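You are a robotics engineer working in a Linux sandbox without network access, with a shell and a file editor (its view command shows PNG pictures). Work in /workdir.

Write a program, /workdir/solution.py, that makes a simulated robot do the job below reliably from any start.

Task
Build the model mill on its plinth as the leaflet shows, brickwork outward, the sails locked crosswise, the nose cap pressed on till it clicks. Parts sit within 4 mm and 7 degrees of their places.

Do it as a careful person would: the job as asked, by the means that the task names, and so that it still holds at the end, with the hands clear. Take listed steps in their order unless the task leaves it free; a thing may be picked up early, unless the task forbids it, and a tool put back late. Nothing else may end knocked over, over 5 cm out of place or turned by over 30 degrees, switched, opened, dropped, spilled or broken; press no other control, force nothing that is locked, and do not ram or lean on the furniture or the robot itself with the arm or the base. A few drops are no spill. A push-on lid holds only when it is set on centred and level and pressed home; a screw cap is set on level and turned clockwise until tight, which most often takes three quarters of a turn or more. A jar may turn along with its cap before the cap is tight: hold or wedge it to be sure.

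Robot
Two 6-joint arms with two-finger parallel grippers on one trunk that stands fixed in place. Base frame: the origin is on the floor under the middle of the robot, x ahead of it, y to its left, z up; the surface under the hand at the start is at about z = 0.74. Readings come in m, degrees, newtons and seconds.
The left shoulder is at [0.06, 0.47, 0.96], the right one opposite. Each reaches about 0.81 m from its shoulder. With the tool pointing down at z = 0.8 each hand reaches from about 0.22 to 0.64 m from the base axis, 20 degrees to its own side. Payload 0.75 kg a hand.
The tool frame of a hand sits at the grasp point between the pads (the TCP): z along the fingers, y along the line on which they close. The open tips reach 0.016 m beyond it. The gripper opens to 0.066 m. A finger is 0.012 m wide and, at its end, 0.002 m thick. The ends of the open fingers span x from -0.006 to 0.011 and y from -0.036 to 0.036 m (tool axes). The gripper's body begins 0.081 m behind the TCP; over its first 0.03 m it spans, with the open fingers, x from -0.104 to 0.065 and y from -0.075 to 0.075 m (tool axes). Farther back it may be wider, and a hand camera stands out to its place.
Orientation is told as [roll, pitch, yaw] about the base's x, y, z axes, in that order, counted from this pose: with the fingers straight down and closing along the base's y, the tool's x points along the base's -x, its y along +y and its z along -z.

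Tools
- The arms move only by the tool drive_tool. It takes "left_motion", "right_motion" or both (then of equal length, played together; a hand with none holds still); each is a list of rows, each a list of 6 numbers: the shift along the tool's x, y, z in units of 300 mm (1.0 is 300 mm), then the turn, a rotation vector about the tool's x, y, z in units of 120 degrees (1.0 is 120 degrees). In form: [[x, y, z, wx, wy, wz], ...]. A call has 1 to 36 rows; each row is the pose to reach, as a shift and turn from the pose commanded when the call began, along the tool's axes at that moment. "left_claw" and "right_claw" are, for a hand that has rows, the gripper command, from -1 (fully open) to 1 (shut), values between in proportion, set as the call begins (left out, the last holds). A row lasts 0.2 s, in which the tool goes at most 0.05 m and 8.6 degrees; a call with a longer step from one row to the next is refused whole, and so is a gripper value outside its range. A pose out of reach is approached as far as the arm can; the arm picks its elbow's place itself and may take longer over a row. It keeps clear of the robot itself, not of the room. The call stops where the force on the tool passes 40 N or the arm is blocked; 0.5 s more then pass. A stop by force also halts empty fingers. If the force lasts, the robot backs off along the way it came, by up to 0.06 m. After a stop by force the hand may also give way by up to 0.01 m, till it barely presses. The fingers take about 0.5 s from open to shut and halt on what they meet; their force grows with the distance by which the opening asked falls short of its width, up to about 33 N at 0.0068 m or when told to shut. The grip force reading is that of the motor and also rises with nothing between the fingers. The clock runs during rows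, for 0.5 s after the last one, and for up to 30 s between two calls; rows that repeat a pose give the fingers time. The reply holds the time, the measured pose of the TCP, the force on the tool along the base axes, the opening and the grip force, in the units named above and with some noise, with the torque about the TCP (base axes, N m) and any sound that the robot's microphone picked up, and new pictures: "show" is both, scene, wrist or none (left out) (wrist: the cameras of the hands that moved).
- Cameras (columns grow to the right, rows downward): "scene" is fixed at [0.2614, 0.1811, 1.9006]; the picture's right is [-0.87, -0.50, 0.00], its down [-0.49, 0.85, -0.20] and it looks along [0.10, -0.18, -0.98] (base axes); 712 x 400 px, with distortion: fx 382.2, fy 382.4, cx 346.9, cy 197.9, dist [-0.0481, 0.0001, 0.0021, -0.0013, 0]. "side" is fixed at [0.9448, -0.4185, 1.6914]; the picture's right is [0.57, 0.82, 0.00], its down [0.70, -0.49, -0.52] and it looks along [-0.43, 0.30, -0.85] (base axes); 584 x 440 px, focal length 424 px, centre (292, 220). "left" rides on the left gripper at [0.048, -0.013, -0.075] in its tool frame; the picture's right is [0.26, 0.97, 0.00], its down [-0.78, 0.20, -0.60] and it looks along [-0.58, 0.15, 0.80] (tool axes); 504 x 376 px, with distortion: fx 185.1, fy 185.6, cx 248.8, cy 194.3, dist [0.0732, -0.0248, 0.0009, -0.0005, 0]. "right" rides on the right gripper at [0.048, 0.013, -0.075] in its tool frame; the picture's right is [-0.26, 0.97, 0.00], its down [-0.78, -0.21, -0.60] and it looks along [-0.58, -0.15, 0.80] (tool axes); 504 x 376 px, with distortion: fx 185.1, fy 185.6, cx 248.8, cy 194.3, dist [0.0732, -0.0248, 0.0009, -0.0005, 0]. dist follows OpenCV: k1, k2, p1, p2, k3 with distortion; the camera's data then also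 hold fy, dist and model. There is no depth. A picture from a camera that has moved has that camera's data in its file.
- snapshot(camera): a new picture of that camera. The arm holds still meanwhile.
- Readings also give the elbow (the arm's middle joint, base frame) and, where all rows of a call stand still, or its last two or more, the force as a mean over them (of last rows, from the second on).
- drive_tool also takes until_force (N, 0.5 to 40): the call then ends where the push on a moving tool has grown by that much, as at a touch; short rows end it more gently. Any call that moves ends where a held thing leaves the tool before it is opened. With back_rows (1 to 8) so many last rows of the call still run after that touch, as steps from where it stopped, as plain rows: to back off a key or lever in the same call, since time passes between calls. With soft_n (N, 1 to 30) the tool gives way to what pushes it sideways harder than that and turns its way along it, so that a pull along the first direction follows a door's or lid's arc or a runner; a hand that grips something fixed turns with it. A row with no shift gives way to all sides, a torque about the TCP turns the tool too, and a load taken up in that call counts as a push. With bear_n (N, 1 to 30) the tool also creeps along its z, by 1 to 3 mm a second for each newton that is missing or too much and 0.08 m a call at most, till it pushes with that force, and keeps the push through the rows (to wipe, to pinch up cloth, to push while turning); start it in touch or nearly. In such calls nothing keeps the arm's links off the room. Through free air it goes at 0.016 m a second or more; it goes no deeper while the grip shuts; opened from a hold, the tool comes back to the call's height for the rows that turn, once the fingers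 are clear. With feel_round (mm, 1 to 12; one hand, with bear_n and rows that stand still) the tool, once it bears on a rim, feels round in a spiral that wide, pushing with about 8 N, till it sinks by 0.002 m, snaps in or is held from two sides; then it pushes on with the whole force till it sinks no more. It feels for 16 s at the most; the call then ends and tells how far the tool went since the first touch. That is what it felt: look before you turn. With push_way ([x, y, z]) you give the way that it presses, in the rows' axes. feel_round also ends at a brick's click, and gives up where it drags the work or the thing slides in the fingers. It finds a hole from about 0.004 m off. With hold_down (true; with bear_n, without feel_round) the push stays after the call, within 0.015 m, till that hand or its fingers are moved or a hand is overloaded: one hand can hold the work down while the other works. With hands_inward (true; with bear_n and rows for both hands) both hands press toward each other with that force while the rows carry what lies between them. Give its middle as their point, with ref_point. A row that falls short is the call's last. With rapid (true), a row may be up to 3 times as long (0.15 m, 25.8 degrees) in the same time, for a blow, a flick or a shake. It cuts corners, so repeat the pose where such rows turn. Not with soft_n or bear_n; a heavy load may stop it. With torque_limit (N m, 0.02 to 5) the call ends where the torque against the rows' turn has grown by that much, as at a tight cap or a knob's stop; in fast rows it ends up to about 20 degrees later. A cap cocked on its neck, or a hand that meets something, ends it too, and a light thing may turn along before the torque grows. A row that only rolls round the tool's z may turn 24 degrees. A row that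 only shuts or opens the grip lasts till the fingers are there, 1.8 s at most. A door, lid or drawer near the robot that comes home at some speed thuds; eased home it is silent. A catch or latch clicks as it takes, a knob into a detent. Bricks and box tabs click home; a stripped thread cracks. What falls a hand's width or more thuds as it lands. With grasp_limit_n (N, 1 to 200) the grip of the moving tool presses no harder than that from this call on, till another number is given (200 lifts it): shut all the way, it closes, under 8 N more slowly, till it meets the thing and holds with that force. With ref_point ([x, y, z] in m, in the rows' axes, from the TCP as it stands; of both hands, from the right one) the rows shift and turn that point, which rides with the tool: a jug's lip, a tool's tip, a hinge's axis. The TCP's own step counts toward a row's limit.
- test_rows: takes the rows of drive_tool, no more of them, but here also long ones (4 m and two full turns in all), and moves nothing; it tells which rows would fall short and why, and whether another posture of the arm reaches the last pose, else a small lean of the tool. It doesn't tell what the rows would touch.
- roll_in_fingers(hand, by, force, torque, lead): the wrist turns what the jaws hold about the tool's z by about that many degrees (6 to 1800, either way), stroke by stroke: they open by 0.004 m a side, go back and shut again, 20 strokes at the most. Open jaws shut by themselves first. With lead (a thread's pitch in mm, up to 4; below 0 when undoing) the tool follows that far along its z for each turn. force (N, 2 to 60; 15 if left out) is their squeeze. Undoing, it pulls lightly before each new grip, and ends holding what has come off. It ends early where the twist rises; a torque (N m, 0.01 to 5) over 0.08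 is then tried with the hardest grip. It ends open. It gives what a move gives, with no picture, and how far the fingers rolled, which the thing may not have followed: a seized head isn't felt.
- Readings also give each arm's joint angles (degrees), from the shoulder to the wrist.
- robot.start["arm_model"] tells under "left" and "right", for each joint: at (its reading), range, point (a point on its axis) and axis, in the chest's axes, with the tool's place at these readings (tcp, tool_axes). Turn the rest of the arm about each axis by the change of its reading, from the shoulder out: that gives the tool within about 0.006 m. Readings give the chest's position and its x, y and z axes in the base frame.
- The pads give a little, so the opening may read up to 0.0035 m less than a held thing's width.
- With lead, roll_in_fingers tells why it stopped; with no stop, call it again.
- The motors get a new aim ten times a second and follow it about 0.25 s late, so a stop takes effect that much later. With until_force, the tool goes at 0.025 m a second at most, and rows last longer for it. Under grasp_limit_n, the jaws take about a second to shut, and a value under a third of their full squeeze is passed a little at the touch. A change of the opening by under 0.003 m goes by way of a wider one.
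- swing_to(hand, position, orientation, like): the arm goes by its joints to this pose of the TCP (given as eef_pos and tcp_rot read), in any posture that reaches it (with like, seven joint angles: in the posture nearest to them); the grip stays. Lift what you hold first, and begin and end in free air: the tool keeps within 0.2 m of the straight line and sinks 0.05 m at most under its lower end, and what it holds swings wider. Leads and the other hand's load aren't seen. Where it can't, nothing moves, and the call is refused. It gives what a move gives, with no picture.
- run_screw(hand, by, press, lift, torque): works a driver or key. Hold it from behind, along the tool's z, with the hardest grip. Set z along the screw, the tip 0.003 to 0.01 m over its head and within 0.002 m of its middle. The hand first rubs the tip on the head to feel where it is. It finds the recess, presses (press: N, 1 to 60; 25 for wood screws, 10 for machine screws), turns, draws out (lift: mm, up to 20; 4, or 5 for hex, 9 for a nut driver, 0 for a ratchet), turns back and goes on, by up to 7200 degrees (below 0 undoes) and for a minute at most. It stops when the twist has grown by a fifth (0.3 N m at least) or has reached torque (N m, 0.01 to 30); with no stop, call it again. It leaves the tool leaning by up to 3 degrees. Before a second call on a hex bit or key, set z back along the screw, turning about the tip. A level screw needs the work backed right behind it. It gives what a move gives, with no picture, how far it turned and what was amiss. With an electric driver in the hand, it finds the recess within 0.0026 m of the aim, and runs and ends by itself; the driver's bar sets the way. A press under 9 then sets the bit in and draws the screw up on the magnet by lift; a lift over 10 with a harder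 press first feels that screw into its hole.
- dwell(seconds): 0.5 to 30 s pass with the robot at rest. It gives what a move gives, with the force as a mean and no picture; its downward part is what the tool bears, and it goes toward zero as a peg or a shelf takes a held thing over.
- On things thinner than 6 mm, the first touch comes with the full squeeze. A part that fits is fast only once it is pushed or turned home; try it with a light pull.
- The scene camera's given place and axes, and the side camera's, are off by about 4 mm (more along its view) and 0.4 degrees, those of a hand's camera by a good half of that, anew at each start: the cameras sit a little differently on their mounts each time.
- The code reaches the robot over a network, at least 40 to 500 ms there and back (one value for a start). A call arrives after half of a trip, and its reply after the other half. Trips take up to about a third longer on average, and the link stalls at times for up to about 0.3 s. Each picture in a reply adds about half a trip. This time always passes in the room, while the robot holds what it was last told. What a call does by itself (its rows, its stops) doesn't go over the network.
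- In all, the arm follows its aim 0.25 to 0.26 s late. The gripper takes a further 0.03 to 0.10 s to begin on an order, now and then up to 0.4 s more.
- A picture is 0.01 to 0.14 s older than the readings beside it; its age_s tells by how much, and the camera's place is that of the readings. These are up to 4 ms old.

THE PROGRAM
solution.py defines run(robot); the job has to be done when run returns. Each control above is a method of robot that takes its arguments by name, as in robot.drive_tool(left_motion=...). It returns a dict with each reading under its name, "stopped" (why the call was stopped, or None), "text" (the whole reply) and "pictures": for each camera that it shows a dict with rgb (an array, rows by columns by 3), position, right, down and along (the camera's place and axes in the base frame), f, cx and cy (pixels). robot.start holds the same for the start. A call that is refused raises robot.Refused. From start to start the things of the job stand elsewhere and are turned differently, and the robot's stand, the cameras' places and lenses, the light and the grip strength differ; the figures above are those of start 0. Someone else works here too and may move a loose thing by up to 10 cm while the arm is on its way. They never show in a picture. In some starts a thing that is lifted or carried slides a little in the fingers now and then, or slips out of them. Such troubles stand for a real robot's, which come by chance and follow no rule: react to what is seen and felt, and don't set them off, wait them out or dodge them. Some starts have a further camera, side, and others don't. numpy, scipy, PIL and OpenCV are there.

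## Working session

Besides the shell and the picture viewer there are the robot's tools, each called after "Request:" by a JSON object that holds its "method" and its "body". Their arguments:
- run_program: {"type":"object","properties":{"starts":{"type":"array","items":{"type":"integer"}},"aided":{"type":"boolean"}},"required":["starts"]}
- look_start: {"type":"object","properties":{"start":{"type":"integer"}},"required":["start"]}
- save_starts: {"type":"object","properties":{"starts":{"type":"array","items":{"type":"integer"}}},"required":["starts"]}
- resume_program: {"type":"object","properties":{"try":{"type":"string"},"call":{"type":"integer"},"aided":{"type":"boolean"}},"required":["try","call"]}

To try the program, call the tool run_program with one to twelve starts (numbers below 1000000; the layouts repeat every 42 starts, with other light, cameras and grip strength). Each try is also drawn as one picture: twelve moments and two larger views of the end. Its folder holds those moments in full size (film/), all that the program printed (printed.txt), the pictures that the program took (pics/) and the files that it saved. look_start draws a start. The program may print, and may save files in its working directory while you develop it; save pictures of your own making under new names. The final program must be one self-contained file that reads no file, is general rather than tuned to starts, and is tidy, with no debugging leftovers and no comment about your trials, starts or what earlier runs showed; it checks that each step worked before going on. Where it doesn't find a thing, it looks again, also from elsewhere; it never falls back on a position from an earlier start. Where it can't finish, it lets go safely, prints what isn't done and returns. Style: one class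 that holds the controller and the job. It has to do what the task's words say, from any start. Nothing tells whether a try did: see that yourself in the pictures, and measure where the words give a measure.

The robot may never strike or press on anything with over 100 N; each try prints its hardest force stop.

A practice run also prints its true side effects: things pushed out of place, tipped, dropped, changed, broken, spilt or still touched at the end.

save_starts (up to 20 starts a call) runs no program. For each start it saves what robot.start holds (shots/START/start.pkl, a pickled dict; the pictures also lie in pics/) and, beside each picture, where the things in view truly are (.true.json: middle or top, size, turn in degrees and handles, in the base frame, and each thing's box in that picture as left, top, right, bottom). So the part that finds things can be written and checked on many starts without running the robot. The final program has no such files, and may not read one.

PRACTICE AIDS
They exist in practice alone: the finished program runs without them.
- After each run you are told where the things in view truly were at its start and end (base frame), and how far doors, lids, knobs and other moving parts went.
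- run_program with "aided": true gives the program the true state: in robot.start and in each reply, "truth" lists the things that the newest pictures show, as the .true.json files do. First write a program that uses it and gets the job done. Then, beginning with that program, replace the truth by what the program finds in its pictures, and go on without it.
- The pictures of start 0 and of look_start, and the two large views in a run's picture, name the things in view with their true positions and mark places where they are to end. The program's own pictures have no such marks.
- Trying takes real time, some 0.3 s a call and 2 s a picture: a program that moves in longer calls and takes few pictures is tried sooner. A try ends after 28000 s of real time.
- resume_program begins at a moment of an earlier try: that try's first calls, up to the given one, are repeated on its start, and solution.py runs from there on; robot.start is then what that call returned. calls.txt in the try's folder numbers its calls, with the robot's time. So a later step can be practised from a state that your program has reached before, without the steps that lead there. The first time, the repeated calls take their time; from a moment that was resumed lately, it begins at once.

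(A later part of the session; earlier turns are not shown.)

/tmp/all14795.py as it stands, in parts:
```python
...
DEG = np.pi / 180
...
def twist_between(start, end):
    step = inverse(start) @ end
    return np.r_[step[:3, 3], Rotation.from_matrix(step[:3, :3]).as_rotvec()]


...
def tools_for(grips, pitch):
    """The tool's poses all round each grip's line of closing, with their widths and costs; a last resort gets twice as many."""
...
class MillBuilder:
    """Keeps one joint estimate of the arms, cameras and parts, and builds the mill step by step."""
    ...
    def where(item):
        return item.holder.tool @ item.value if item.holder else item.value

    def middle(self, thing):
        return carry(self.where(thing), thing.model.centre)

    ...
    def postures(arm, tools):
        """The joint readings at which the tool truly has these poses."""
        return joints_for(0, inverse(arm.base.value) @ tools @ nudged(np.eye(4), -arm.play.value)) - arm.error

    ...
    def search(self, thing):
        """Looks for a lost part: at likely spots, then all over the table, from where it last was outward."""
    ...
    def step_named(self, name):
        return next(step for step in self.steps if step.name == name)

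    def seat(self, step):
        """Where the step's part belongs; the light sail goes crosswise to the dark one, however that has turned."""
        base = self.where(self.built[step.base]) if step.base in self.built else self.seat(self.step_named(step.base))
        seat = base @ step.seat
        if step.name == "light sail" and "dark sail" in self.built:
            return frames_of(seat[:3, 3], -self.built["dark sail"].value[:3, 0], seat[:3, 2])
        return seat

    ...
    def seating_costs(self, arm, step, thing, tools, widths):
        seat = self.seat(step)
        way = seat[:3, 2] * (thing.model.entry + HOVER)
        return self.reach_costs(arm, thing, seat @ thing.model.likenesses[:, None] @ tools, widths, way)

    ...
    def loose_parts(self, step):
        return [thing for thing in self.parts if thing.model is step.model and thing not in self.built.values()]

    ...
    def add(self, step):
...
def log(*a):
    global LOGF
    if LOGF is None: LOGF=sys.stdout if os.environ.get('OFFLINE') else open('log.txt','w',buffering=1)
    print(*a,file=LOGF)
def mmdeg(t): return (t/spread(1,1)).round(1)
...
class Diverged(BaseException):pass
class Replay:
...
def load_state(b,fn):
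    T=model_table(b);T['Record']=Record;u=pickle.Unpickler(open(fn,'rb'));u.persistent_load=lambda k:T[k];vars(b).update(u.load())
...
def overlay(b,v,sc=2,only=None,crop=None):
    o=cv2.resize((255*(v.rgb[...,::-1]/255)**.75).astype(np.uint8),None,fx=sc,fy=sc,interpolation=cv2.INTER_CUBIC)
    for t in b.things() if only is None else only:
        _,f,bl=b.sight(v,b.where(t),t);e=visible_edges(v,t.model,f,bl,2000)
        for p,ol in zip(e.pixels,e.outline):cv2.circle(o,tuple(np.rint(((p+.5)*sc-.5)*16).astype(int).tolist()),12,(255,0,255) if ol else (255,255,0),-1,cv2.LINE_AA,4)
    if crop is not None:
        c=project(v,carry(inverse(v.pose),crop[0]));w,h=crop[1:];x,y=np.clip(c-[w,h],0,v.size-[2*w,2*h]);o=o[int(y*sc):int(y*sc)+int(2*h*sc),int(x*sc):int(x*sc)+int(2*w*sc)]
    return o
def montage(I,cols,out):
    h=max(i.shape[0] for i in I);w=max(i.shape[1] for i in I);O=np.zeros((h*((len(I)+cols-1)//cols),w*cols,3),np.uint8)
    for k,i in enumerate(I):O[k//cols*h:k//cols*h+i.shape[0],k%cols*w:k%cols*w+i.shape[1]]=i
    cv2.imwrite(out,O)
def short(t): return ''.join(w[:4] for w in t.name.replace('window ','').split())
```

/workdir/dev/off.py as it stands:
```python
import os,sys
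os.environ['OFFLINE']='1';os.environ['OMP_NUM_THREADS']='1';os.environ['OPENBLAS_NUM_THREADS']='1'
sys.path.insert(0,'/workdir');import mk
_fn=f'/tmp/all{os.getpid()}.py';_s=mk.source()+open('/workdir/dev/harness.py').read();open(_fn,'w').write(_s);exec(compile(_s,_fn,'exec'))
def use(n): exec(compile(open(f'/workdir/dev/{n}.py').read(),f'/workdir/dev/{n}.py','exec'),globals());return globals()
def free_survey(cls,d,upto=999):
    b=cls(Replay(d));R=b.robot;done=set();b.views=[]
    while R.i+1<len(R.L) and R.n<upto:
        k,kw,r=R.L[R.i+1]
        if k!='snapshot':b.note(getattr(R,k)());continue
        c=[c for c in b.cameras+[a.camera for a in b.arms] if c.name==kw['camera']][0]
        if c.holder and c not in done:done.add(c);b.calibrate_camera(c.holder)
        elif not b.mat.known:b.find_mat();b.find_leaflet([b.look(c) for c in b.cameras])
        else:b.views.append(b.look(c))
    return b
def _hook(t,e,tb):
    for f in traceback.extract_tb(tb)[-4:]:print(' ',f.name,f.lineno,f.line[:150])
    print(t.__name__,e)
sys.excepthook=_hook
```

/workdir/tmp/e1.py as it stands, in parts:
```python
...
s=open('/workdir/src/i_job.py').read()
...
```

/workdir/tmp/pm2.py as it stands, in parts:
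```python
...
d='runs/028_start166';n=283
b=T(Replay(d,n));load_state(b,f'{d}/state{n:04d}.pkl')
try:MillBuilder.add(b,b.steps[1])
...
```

```bash
cd /workdir; cat > tmp/ho.py <<'EOF'
import sys,glob,re;sys.path.insert(0,'dev')
from off import *
G=use('devcls');Dev=G['Dev']
class T(Dev):
    def say(s,*a):
        if 'look' not in a[0]:print(s.robot.n,*a)
    def study(s,v,*f,**k):
        t=s.arms[0].load or s.arms[1].load
        if not t:return MillBuilder.study(s,v,*f,**k)
        v0,w0=t.value,s.where(t);pre=mmdeg(twist_between(getattr(s,'w',w0),w0))[:3]
        v=MillBuilder.study(s,v,*f,**k);s.w=s.where(t)
        print(s.robot.n,v.camera.name[0],'moved',pre,round(v.scores.get(t,-1),2),'inhand',mmdeg(twist_between(v0,t.value)),'world',mmdeg(twist_between(w0,s.w))[:3],' '.join(f'{short(x)[:6]}{y*100:.0f}' for x,y in v.scores.items() if x is not t));return v
    def fit(s,*a): raise Diverged('fit')
d='runs/'+sys.argv[1].replace('_','_start')
for n in map(int,sys.argv[2:]):
    b=T(Replay(d,n));load_state(b,f'{d}/state{n:04d}.pkl')
    try:MillBuilder.add(b,[s for s in b.steps if s.name not in b.built][0])
    except (Diverged,Trouble) as e:print('==',e)
EOF
python3 tmp/ho.py 028_152 521 613 625 677 724; python3 tmp/ho.py 028_156 435 449 463
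```

```text
521  change pass [-109.0 -111.6 153.2] up [0.2 0.2 1.0]
525 r moved [0. 0. 0.] 0.68 inhand [-0.6 -0.   0.4 -0.6 -0.3 -0.8] world [-0.2  0.2  0.3] plin48 mat73 deck71
529 l moved [0.2 0.2 0.5] 0.59 inhand [ 0.4  0.4 -0.6  0.5  1.6  0.3] world [ 0.3  0.6 -0.7] plin76 mat68 deck84 lighsa81 head80 narrst85
529  take left front railing cost 12.3 w 4 slant 0 at [-25.7 0.0 17.0] dir [0.9 -0.0 -0.5]
533 l moved [0.  0.1 0.7] 0.41 inhand [-0.  0. -0.  0.  0.  0.] world [-0.  -0.1  0. ] lighsa72 mat86 darksa80 righra70 backra70 leftra67
533  took gap 3.0 17.0 
== the front railing is not where the hand is
613  change pass [-108.1 -115.9 163.3] up [-0.7 -0.5 -0.5]
617 l moved [0. 0. 0.] 0.59 inhand [-0.5  0.2 -0.4  0.7  0.6  0.5] world [-1.7  0.6 -0.4] mat82 lighsa80 head68 backra64
620 r moved [-0.9 -0.1 -1.5] 0.5 inhand [-0. -0.  0. -0. -0. -0.] world [-0.1  0.1  0. ] plin69 mat63 deck74 backra77 head83
620  take right front railing cost 12.3 w 4 slant 0 at [12.9 0.0 17.0] dir [0.3 0.0 1.0]
623 r moved [-0.6 -0.5 -0.6] 0.5 inhand [ 11.   -4.   10.9  -2.6 -19.9  -4.3] world [11.1 -5.  11.1] plin57 mat70 deck86 head73
623  took gap 3.3 17.0 
== the front railing is not where the hand is
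625  change pass [-109.3 27.4 153.5] up [0.4 0.0 0.9]
629 l moved [0. 0. 0.] 0.58 inhand [-12.8   5.4 -14.6   3.7  26.4   5. ] world [-12.5   4.9 -16. ] plin71 mat83 deck84 head73 lighsa77
633 r moved [0.4 0.8 0.9] 0.55 inhand [-4.9 -0.   7.5 -1.1 -7.8 -0.1] world [-5.2  0.2  7.5] plin81 mat83 deck81 head75 darksa75 doorwa77
633  take right front railing cost 12.3 w 4 slant 0 at [0.0 0.0 17.0] dir [-1.0 0.0 -0.3]
636 r moved [ 0.3  0.6 -0.2] 0.55 inhand [-0.2 -5.3  1.  -4.3  5.6 -3.9] world [-0.6 -6.4  1.3] mat84 widest82 deck89
639 r moved [0.1 0.2 0.2] 0.55 inhand [-3.6 -1.1  2.6  2.9  0.7 -3.3] world [-3.6 -1.2  2.7] mat82 deck87 widest86
639  took gap 3.3 17.2 
== the front railing is not where the hand is
677  change pass [-107.7 -45.3 164.0] up [0.8 -0.2 -0.6]
682 l moved [0. 0. 0.] 0.78 inhand [-5.8 -7.9 26.9 -5.5 29.   9.3] world [-5.8 -8.4 27. ] plin73 mat84 deck77 head80
684 r moved [ 0.7  0.1 -0.3] 0.23 inhand [-0.  0.  0.  0. -0. -0.] world [ 0.  -0.   0.2] plin77 mat73 deck60 doorwa67 narrst72
684  take right front railing cost 12.3 w 4 slant 0 at [0.0 0.0 17.0] dir [0.7 -0.0 0.7]
688 r moved [1.8 3.2 1.2] 0.34 inhand [ 0.  0. -0. -0. -0.  0.] world [ 0. -0.  0.] deck83
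688  took gap 3.3 16.6 
== the front railing is not where the hand is
724  change pass [-107.3 -39.3 153.6] up [-0.2 -0.3 0.9]
728 r moved [0. 0. 0.] 0.61 inhand [-1.  -0.6 -0.8 -0.4  1.2 -1. ] world [-1.1 -1.7 -1.3] plin80 mat83 deck75
731 l moved [ 0.2 -0.   0.4] 0.27 inhand [-0.1  0.   0.1 -0.   0.   0. ] world [-0.   0.2  0. ] plin70 mat86 deck80 head88 lighsa92
731  take left front railing cost 12.3 w 4 slant 0 at [38.6 0.0 17.0] dir [-0.9 0.0 -0.5]
735 l moved [-0.3 -0.7  0.5] 0.61 inhand [ 0.4  0.3  0.1  0.4 -5.2  1.9] world [0.6 0.5 0. ] deck90 mat80 lighsa69 head85 darksa76 righra72
739 l moved [-0.  -0.1  0.3] 0.54 inhand [-1.7  0.   0.2  0.   0.4  0.1] world [-1.8  0.   0.2] deck88 mat81 head79 lighsa75 darksa76
741 l moved [0.2 0.  0.4] 0.57 inhand [-1.8  0.2 -1.1  0.5  0.6  4.1] world [-1.8  0.2 -1.1] deck87 mat80 head81 lighsa75 darksa74
748 l moved [0.3 0.2 0. ] 0.52 inhand [ 4.5  1.2 -5.5  7.6 -8.8  3.1] world [ 4.6  1.1 -5.5] deck88 lighsa75 mat84 head86 darksa74
748  took gap 3.8 3.1 [-2.0 -0.1 1.1 -1.0 -8.9 8.2]
== fit
435  change pass [-112.1 -38.9 153.4] up [0.1 0.3 0.9]
439 r moved [0. 0. 0.] 0.55 inhand [ 0.3 -0.2  0.3 -0.1  0.  -0.7] world [0.2 0.2 0.2] plin77 mat83 deck84 righwa85
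442 l moved [0.3 0.1 0.2] 0.41 inhand [ 0.  0.  0.  0. -0.  0.] world [ 0.1  0.  -0.1] plin68 mat73 deck75 lighsa69 head69 darksa67
442  take left right railing cost 9.0 w 4 slant 0 at [0.0 0.0 17.0] dir [-1.0 0.0 -0.0]
447 l moved [ 0.6  1.3 -0.1] 0.4 inhand [ 0. -0. -0. -0.  0.  0.] world [ 0.  -0.1 -0. ] mat79 lighsa63 darksa64 head72 leftra55 backra47
447  took gap 2.9 16.9 
== the right railing is not where the hand is
449  change pass [-110.8 -42.3 153.4] up [-0.3 0.2 0.9]
453 r moved [0. 0. 0.] 0.75 inhand [ -4.6  -0.8 -10.    0.7  12.   -1.4] world [-4.6 -1.  -9.6] plin74 mat87 deck86
457 l moved [ 0.1  0.4 -0. ] 0.48 inhand [-0. -0.  0. -0.  0. -0.] world [ 0.1 -0.  -0. ] plin75 mat83 deck65 lighsa71 head69 darksa68
457  take left right railing cost 9.0 w 4 slant 0 at [0.0 0.0 17.0] dir [-1.0 0.0 -0.0]
461 l moved [-0.2 -0.1  0.2] 0.2 inhand [-0. -0.  0. -0. -0. -0.] world [ 0.  0. -0.] deck96
461  took gap 2.9 16.9 
== the right railing is not where the hand is
463  change pass [-113.7 29.0 94.1] up [-0.1 0.5 0.8]
469 r moved [0. 0. 0.] 0.78 inhand [-1.2 -0.  -0.8 -0.4  3.3  0.1] world [-1.5 -0.5 -0.7] plin79 mat86 deck81 door74
473 l moved [ 0.1 -0.3  1.3] 0.63 inhand [ 4.   2.6  4.   0.5 -5.3  3.2] world [3.9 2.7 3.9] plin72 mat79 deck52
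473  take left right railing cost 9.0 w 4 slant 0 at [12.9 0.0 17.0] dir [-1.0 0.0 -0.0]
477 l moved [-4.8 -4.5  3.1] 0.34 inhand [0.  0.  0.1 0.  0.  0. ] world [-0.   0.   0.1] plin61 mat83 deck57 backwa53 doorwa70 head31
477  took gap 2.9 16.7 
== the right railing is not where the hand is
```

```bash
cd /workdir; cat > tmp/ho2.py <<'EOF'
import sys,glob,re;sys.path.insert(0,'dev')
import off
from off import *
G=use('devcls');Dev=G['Dev'];I=[]
A=G['align'];CUR=[None]
def al(model,sights,cov,r):
    f=A(model,sights,cov,r)
    if model is CUR[0]:print('   fit',round(f.score,2),int(f.length),mmdeg(twist_between(np.eye(4),f.move)))
    return f
G['align']=al
class T(Dev):
    def say(s,*a):pass
    def study(s,v,*f,**k):
        t=s.arms[0].load or s.arms[1].load
        if s.robot.n not in W:return MillBuilder.study(s,v,*f,**k)
        CUR[0]=t.model;print(s.robot.n,v.camera.name);c=(s.middle(t),60,60)
        I.append(overlay(s,v,3,[],c));I.append(overlay(s,v,3,[t],c));v=MillBuilder.study(s,v,*f,**k);I.append(overlay(s,v,3,[t],c));CUR[0]=None;return v
    def fit(s,*a): raise Diverged('fit')
for d,n,W in (('152',613,[620,623]),('152',677,[682,684]),('156',449,[453,457]),('156',463,[469,473])):
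    d='runs/028_start'+d
    b=T(Replay(d,n));load_state(b,f'{d}/state{n:04d}.pkl')
    try:MillBuilder.add(b,[s for s in b.steps if s.name not in b.built][0])
    except (Diverged,Trouble) as e:print('==',e)
montage(I,6,'tmp/a.png')
EOF
python3 tmp/ho2.py
```

```text
620 right
   fit 0.77 325 [-0.2  0.1 -0.  -0.   0.  -0.1]
   fit 0.5 688 [-1.8 -1.5 -3.9  1.7  2.7 -2.2]
   fit 0.6 688 [-0.6 -3.7 -0.6  1.3 -4.3 -6.2]
623 right
   fit 0.0 0 [0. 0. 0. 0. 0. 0.]
   fit 0.0 0 [0. 0. 0. 0. 0. 0.]
   fit 0.5 521 [ 11.   -5.6  10.8  -2.6 -19.9  -4. ]
== the front railing is not where the hand is
682 left
   fit 0.41 672 [-0.2  0.4  1.   0.6  0.3 -0. ]
   fit 0.46 432 [-0.3 -1.9  1.4  0.2  1.2  4.6]
   fit 0.78 270 [-5.8 -7.9 26.9 -5.5 29.   9.3]
684 right
   fit 0.23 702 [ 0.2  1.  -9.6 -0.9 -9.  -0.9]
   fit 0.24 698 [ -0.4   1.2 -10.1  -0.8  -8.6  -0.8]
== the front railing is not where the hand is
453 right
   fit 0.75 340 [ -4.6  -0.8 -10.    0.7  11.9  -1.4]
457 left
   fit 0.48 863 [ 2.7  1.5  1.9  0.3 -1.3  1.4]
   fit 0.5 840 [ 2.6  2.5  2.3  0.4 -1.1  2.7]
== the right railing is not where the hand is
469 right
   fit 0.78 315 [-1.2 -0.  -0.8 -0.4  3.3  0.1]
473 left
   fit 0.63 880 [ 3.9  3.2  4.   0.5 -5.3  3.2]
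   fit 0.7 879 [ 3.6  4.6  3.7  0.3 -4.8  5.3]
== the right railing is not where the hand is
```

View /workdir/tmp/a.png

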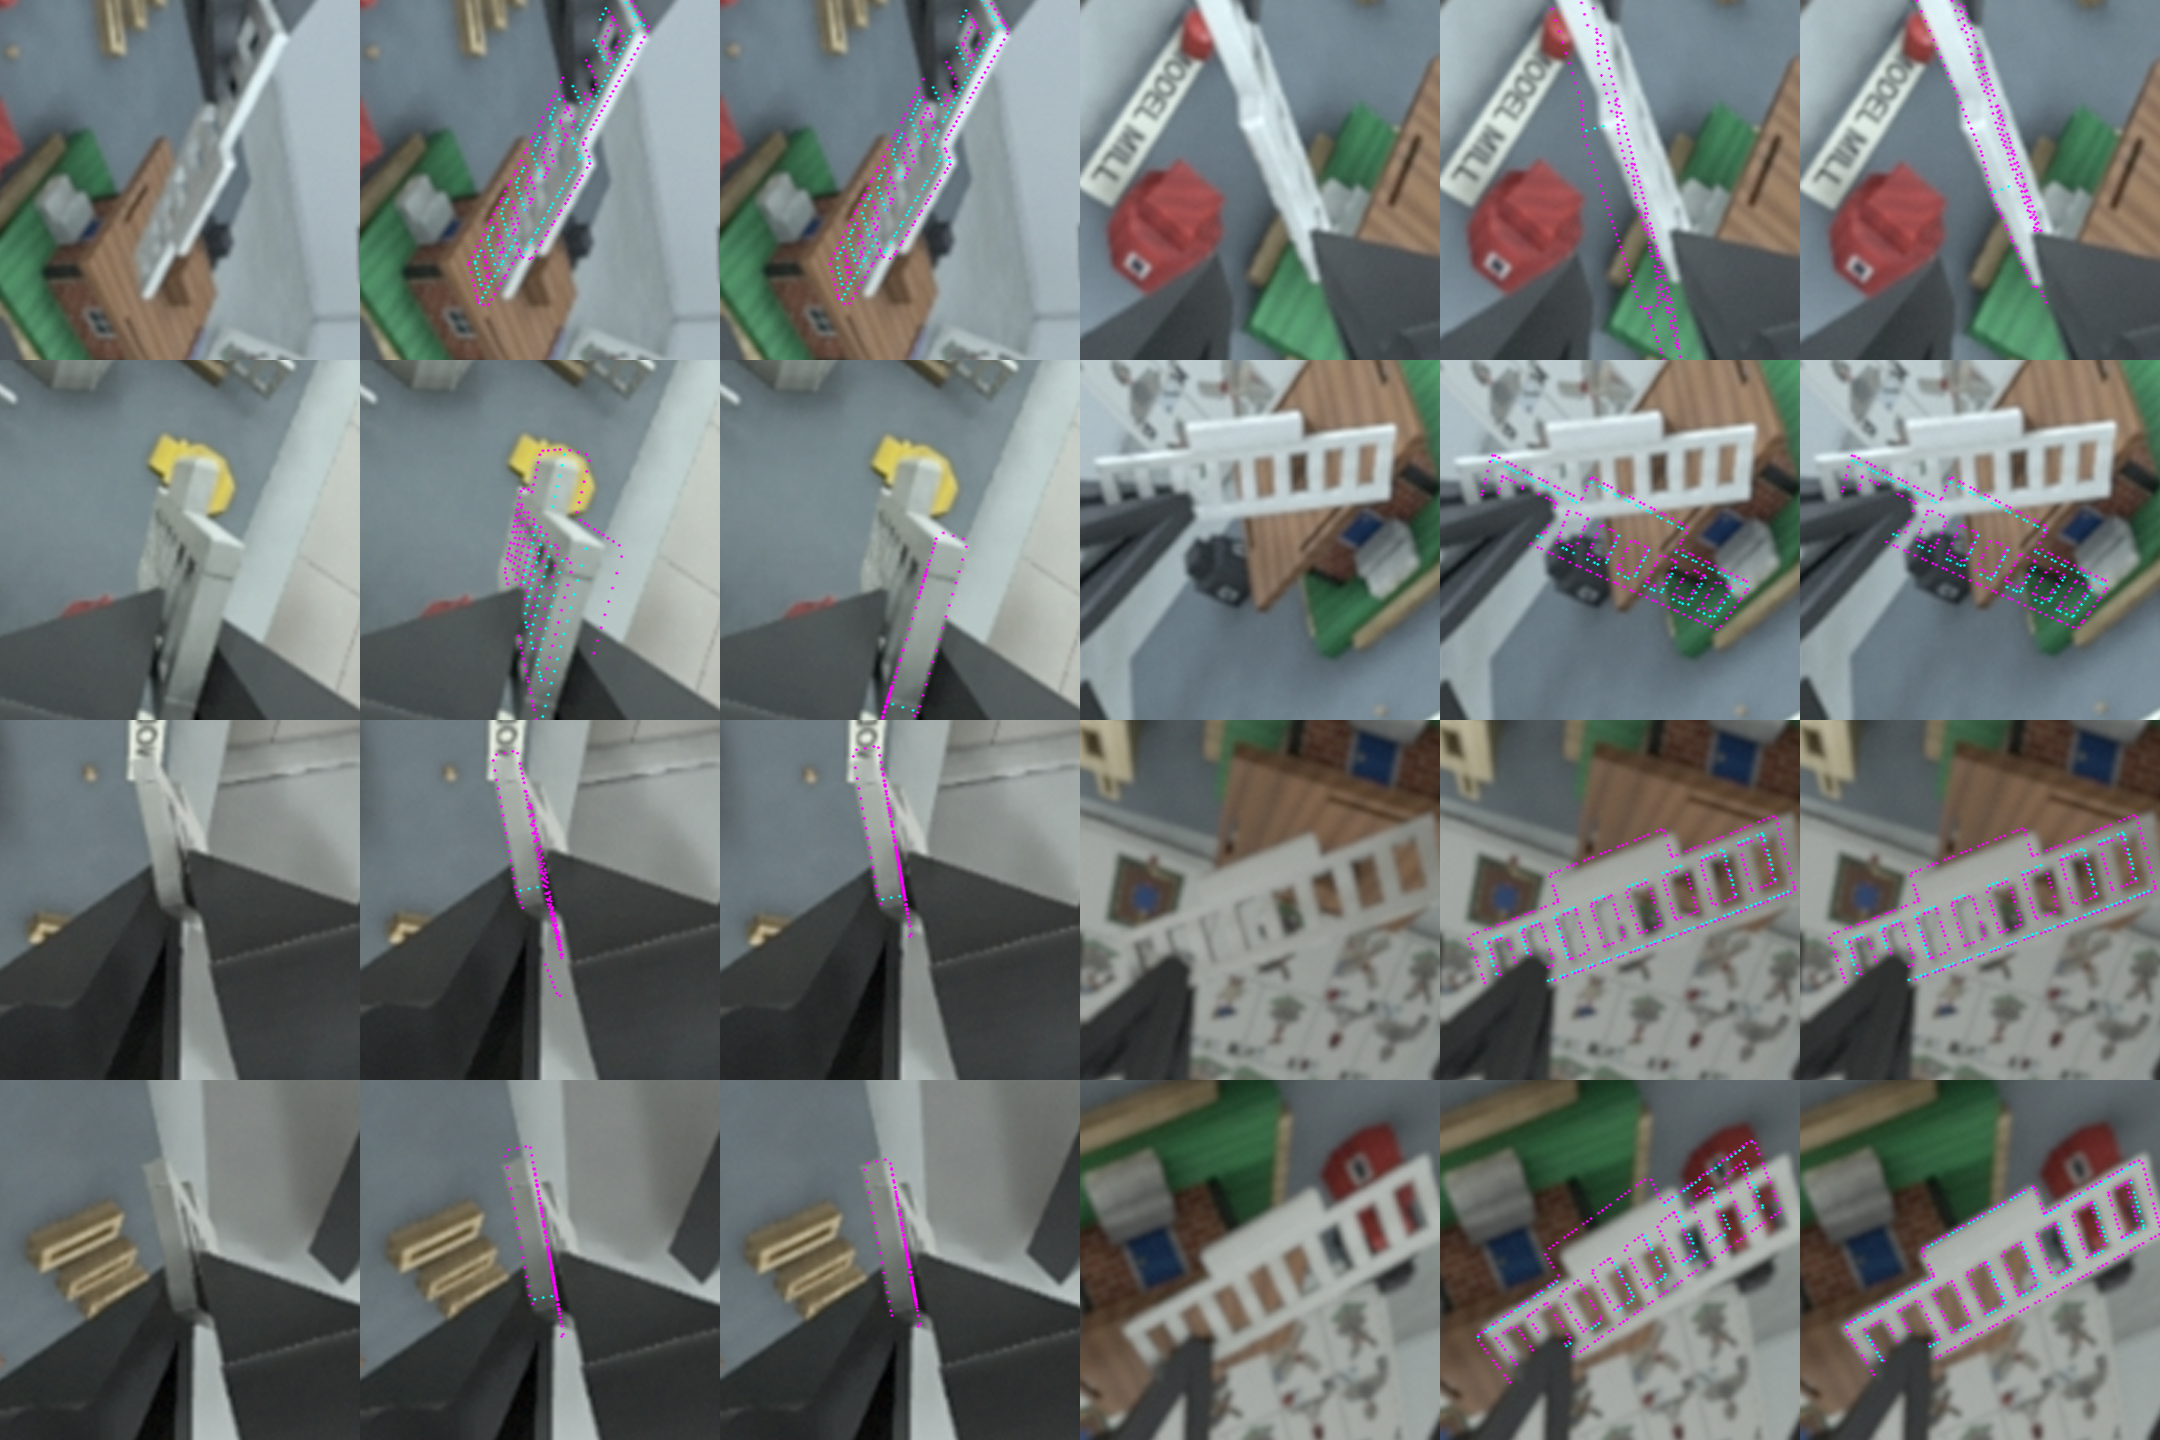

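```bash
cd /workdir; cat > tmp/br.py <<'EOF'
import sys,glob,re;sys.path.insert(0,'dev')
from off import *
for d,n in (('152',521),('156',435),('331',0),('154',0)):
    d='runs/028_start'+d
    if not n:n=int([l for l in open(d+'/log.txt') if 'STEP back railing' in l][0][1:].split()[0])
    b=MillBuilder(Replay(d,n));load_state(b,f'{d}/state{n:04d}.pkl');b.failures=0
    st=b.step_named('back railing');t=b.arms[0].load or b.arms[1].load or b.loose_parts(st)[0]
    print(d,b.plinth.value[:3,3],[ (a.error/DEG).round(1) for a in b.arms])
    for a in b.arms:
        for x in (0,12.9,25.7,38.6,51.5):
            tools,w,c=tools_for([((x,0,17),Y,4,0)],5)
            cs=b.seating_costs(a,st,t,tools,w);P=b.postures(a,b.seat(st)@t.model.likenesses[:,None]@tools)
            o=[]
            for k in np.nonzero(np.isfinite(cs.min(0)))[0]:
                j=P[cs[:,k].argmin(),k]/DEG
                o.append(f'{np.degrees(np.arcsin(-tools[k,2,2])):.0f}{"-+"[int(tools[k,0,2]>0)]}:{cs[:,k].min():.1f}({j[1]:.0f},{j[2]:.0f})')
            print(' ',a.name,x,' '.join(o))
EOF
python3 tmp/br.py
```

```text
runs/028_start152 [ 0.53 -0.01  0.77] [array([ 0.2,  0.1,  0.3, -0.3, -0.6, -3.1]), array([ 0.1,  0.3, -0.5,  0.2, -3.4,  1.7])]
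  left 0 
  left 12.9 
  left 25.7 30-:4.3(70,30) 25-:3.7(70,34)
  left 38.6 40-:3.8(69,28) 35-:2.9(68,34) 30-:53.0(67,37) 40-:5.5(70,25) 35-:2.5(68,32) 30-:1.7(67,36) 25-:1.7(68,39) 20-:2.2(68,40) 15-:3.3(70,41)
  left 51.5 45-:3.1(68,28) 40-:1.2(66,34) 35-:0.7(65,39) 30-:1.6(65,41) 40-:1.7(66,32) 35-:0.8(65,37) 30-:0.7(65,40) 25-:0.8(66,43) 20-:1.2(67,44) 15-:2.1(68,44) 10-:3.7(70,44)
  right 0 
  right 12.9 
  right 25.7 
  right 38.6 
  right 51.5 
runs/028_start156 [ 0.54 -0.01  0.77] [array([-0.4,  0.2,  0. ,  0.5, -0.9,  0.7]), array([-0.7,  0.1, -0. ,  1.7,  2.1,  0.6])]
  left 0 
  left 12.9 
  left 25.7 
  left 38.6 35-:4.0(70,30) 30-:4.5(69,34) 35-:4.9(70,27) 30-:3.2(69,32) 25-:2.9(69,36) 20-:3.4(70,37)
  left 51.5 40-:2.6(68,30) 35-:1.5(67,35) 30-:2.0(67,38) 25-:3.8(67,41) 20-:43.7(69,42) 40-:3.6(69,28) 35-:1.8(67,34) 30-:1.3(67,37) 25-:1.4(67,40) 20-:1.9(68,41) 15-:3.0(70,42)
  right 0 
  right 12.9 35-:3.2(69,31) 30-:3.4(68,35) 35-:4.0(69,29) 30-:2.5(68,34) 25-:2.3(69,37) 20-:2.8(69,39)
  right 25.7 40-:2.0(67,32) 35-:1.1(66,37) 30-:1.2(66,40) 25-:39.0(67,42) 40-:2.8(68,29) 35-:1.3(66,35) 30-:0.9(66,39) 25-:1.1(66,41) 20-:1.5(67,43) 15-:2.5(69,43)
  right 38.6 45-:1.5(66,32) 40-:0.6(64,37) 35-:0.4(64,41) 30-:0.5(64,44) 25-:1.5(65,46) 20-:51.6(66,46) 45-:2.5(67,29) 40-:0.8(65,35) 35-:0.4(64,40) 30-:0.4(64,43) 25-:0.6(65,45) 20-:0.9(66,46) 15-:1.5(67,47) 10-:2.8(69,46)
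  right 51.5 50-:1.7(65,30) 45-:0.6(63,37) 40-:0.3(62,42) 35-:0.4(62,45) 30-:0.4(63,47) 25-:1.0(63,49) 20-:42.3(65,49) 50-:3.2(67,27) 45-:0.8(64,35) 40-:0.4(62,40) 35-:0.4(62,44) 30-:0.4(62,46) 25-:0.5(63,48) 20-:0.6(64,49) 15-:1.0(66,50) 10-:1.9(68,49) 5-:5.6(70,48)
runs/028_start331 [ 0.53 -0.01  0.77] [array([-0.1, -0.3,  0. ,  1.1, -0.3, -0.9]), array([-0. ,  0.3, -0.2,  0.8, -1.7,  1.7])]
  left 0 
  left 12.9 
  left 25.7 35-:6.3(70,28) 30-:3.6(70,32) 25-:3.2(69,35) 20-:3.9(70,37)
  left 38.6 40-:3.1(68,29) 35-:1.9(67,35) 30-:3.3(67,38) 40-:4.4(69,26) 35-:2.0(67,33) 30-:1.4(67,37) 25-:1.4(67,40) 20-:2.3(68,41) 15-:53.2(70,42)
  left 51.5 45-:2.5(67,29) 40-:0.9(65,35) 35-:0.6(65,39) 30-:1.4(65,42) 25-:28.2(66,44) 45-:4.4(68,25) 40-:1.3(66,33) 35-:0.7(65,38) 30-:0.6(65,41) 25-:0.7(65,43) 20-:1.5(66,45) 15-:51.8(68,45)
  right 0 
  right 12.9 
  right 25.7 
  right 38.6 35-:3.9(70,30) 30-:3.0(69,34) 25-:4.1(69,36) 35-:4.7(70,28) 30-:3.2(69,33) 25-:2.9(69,35) 20-:3.5(70,37)
  right 51.5 40-:2.5(68,31) 35-:1.5(67,35) 30-:1.3(67,38) 25-:1.6(68,40) 20-:3.2(69,41) 40-:3.5(69,28) 35-:1.8(67,34) 30-:1.3(67,37) 25-:1.4(67,40) 20-:2.0(68,41) 15-:3.1(70,41)
runs/028_start154 [ 0.54 -0.01  0.77] [array([-0.1, -0.1, -0.1, -0.1, -0.2,  0.4]), array([-0. , -0.1, -0.6, -0.7,  0.6, -2.8])]
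  left 0 
  left 12.9 
  left 25.7 30-:4.2(70,32) 25-:4.0(70,33)
  left 38.6 40-:4.1(69,27) 35-:2.2(68,33) 30-:1.7(68,37) 25-:1.9(68,39) 20-:3.3(69,40) 35-:2.8(68,31) 30-:1.9(68,36) 25-:1.8(68,38) 20-:2.4(69,40) 15-:3.5(70,40)
  left 51.5 45-:3.4(68,27) 40-:1.3(66,34) 35-:0.7(65,38) 30-:0.7(65,41) 25-:1.0(66,43) 20-:2.2(67,44) 40-:1.9(67,32) 35-:0.9(66,37) 30-:0.7(65,40) 25-:0.9(66,42) 20-:1.3(67,44) 15-:2.2(68,44)
  right 0 
  right 12.9 30-:4.3(70,33) 30-:4.0(70,31) 25-:3.3(70,35) 20-:3.7(70,37)
  right 25.7 40-:3.4(69,29) 35-:1.7(67,34) 30-:1.6(67,38) 25-:35.2(67,40) 40-:5.2(70,25) 35-:2.3(68,32) 30-:1.5(67,37) 25-:1.5(67,39) 20-:2.0(68,41) 15-:3.0(70,42)
  right 38.6 45-:2.7(67,28) 40-:1.0(65,35) 35-:0.6(65,39) 30-:0.6(65,42) 25-:1.6(66,44) 20-:49.2(67,45) 40-:1.5(66,33) 35-:0.7(65,38) 30-:0.6(65,41) 25-:0.7(65,43) 20-:1.1(66,45) 15-:1.9(68,45) 10-:3.2(70,45)
  right 51.5 50-:3.4(67,27) 45-:0.9(64,35) 40-:0.4(63,40) 35-:0.4(63,43) 30-:0.4(63,46) 25-:0.5(64,47) 20-:1.4(65,48) 45-:1.4(65,32) 40-:0.5(64,38) 35-:0.4(63,42) 30-:0.4(63,45) 25-:0.5(64,47) 20-:0.7(65,48) 15-:1.2(66,48) 10-:2.2(68,48)
```

```bash
cd /workdir; cat ed.py; cat > tmp/ln.py <<'EOF'
import glob,re,numpy as np
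R=[]
for d in sorted(glob.glob('runs/02[268]_start*')):
    L=[l for l in open(d+'/log.txt').read().splitlines() if ' look ' not in l];nm=''
    for i,l in enumerate(L):
        m=re.search(r'  fit (.*) (left|right) \[',l)
        if m:nm=m[1]
        if ' lined ' in l:
            v=np.array(l.split('[')[2].strip(']').split(),float);ok=False
            for k in L[i+1:]:
                if ' lined ' in k: ok=float(k.split('[')[2].split()[2])<v[2]-9;break
                if 'TROUBLE' in k:break
                if ' left [' in k or 'braced' in k:ok=True;break
            R.append((np.hypot(*v[:2]),ok,nm,d[5:],l.split()[0],v))
for lo,hi in ((0,.5),(.5,1),(1,1.5),(1.5,2),(2,2.5),(2.5,3),(3,99)):
    x=[r[1] for r in R if lo<=r[0]<hi];print(lo,hi,len(x),np.mean(x).round(2))
for r in R:
    if r[0]>2.5:print(*r[1:])
EOF
python3 tmp/ln.py
```

```text
import glob
def sub(a,b,f=None):
    F=[g for g in ([f] if f else sorted(glob.glob('/workdir/src/*.py'))) if a in open(g).read()]
    assert len(F)==1,(F,a)
    s=open(F[0]).read();assert s.count(a)==1,(s.count(a),a);open(F[0],'w').write(s.replace(a,b))
def method(name,new):
    import re
    for g in glob.glob('/workdir/src/*.py'):
        s=open(g).read();m=re.search(r'^( *)(@staticmethod\n *)?def '+name+r'\(.*\n(\1 .*\n|\n(?=\n*\1 ))*',s,re.M)
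        if m:open(g,'w').write(s[:m.start()]+new.strip('\n')+'\n'+s[m.end():] if new.strip() else s[:m.start()]+s[m.end():].lstrip('\n'));return
    raise KeyError(name)
0 0.5 411 0.73
0.5 1 557 0.78
1 1.5 114 0.61
1.5 2 44 0.64
2 2.5 18 0.44
2.5 3 12 0.42
3 99 7 0.0
False light sail 022_start101 [1019 [-0.2  2.9 13.7 -0.1 -0.2  0.2]
True dark sail 022_start117 [944 [ 1.2  2.4 45.1  0.  -0.   0. ]
False door wall 022_start99 [246 [ 2.2  1.4 50.4  0.4 -0.6 -0.1]
True light sail 028_start140 [1025 [ 2.5 -1.5 28.6  0.3 -0.3 -0.4]
False back railing 028_start152 [765 [ 2.3 -1.6  9.5  0.1 -0.1  0.2]
False back railing 028_start152 [777 [ 2.2 -3.3 15.5 -0.3  0.2  0.2]
False back railing 028_start152 [789 [ 2.7 -2.7 13.3  0.1  0.1  0.1]
False back railing 028_start152 [816 [-2.5 -1.4 27.4 -1.5  0.6 -0.4]
False back railing 028_start152 [829 [-1.8 -2.8 34.3 -1.9  0.7 -0.2]
False back railing 028_start152 [841 [-1.2 -4.7 40.8 -2.5  0.8 -0.1]
False back railing 028_start152 [853 [ 0.2 -2.5 33.  -1.7  0.6 -0.1]
False door wall 028_start155 [269 [ 1.1 -3.3 49.9 -0.3 -0.  -0.5]
True right railing 028_start156 [639 [ 0.2 -2.7 11.2 -0.3  0.2 -0.1]
False right window wall 028_start166 [224 [-1.2 -2.5 53.7 -0.3 -0.2 -0.2]
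False right window wall 028_start166 [268 [-2.7 -3.4 53.4 -0.2 -0.2 -0.6]
False right window wall 028_start166 [280 [ 2.7  2.3 53.5 -0.3 -0.3  0.4]
True right window wall 028_start167 [167 [ 0.5 -2.7 50.5 -0.4 -0.1 -0.1]
False right window wall 028_start331 [271 [ 0.4 -2.9 16.9 -0.5 -0.1 -0.2]
```

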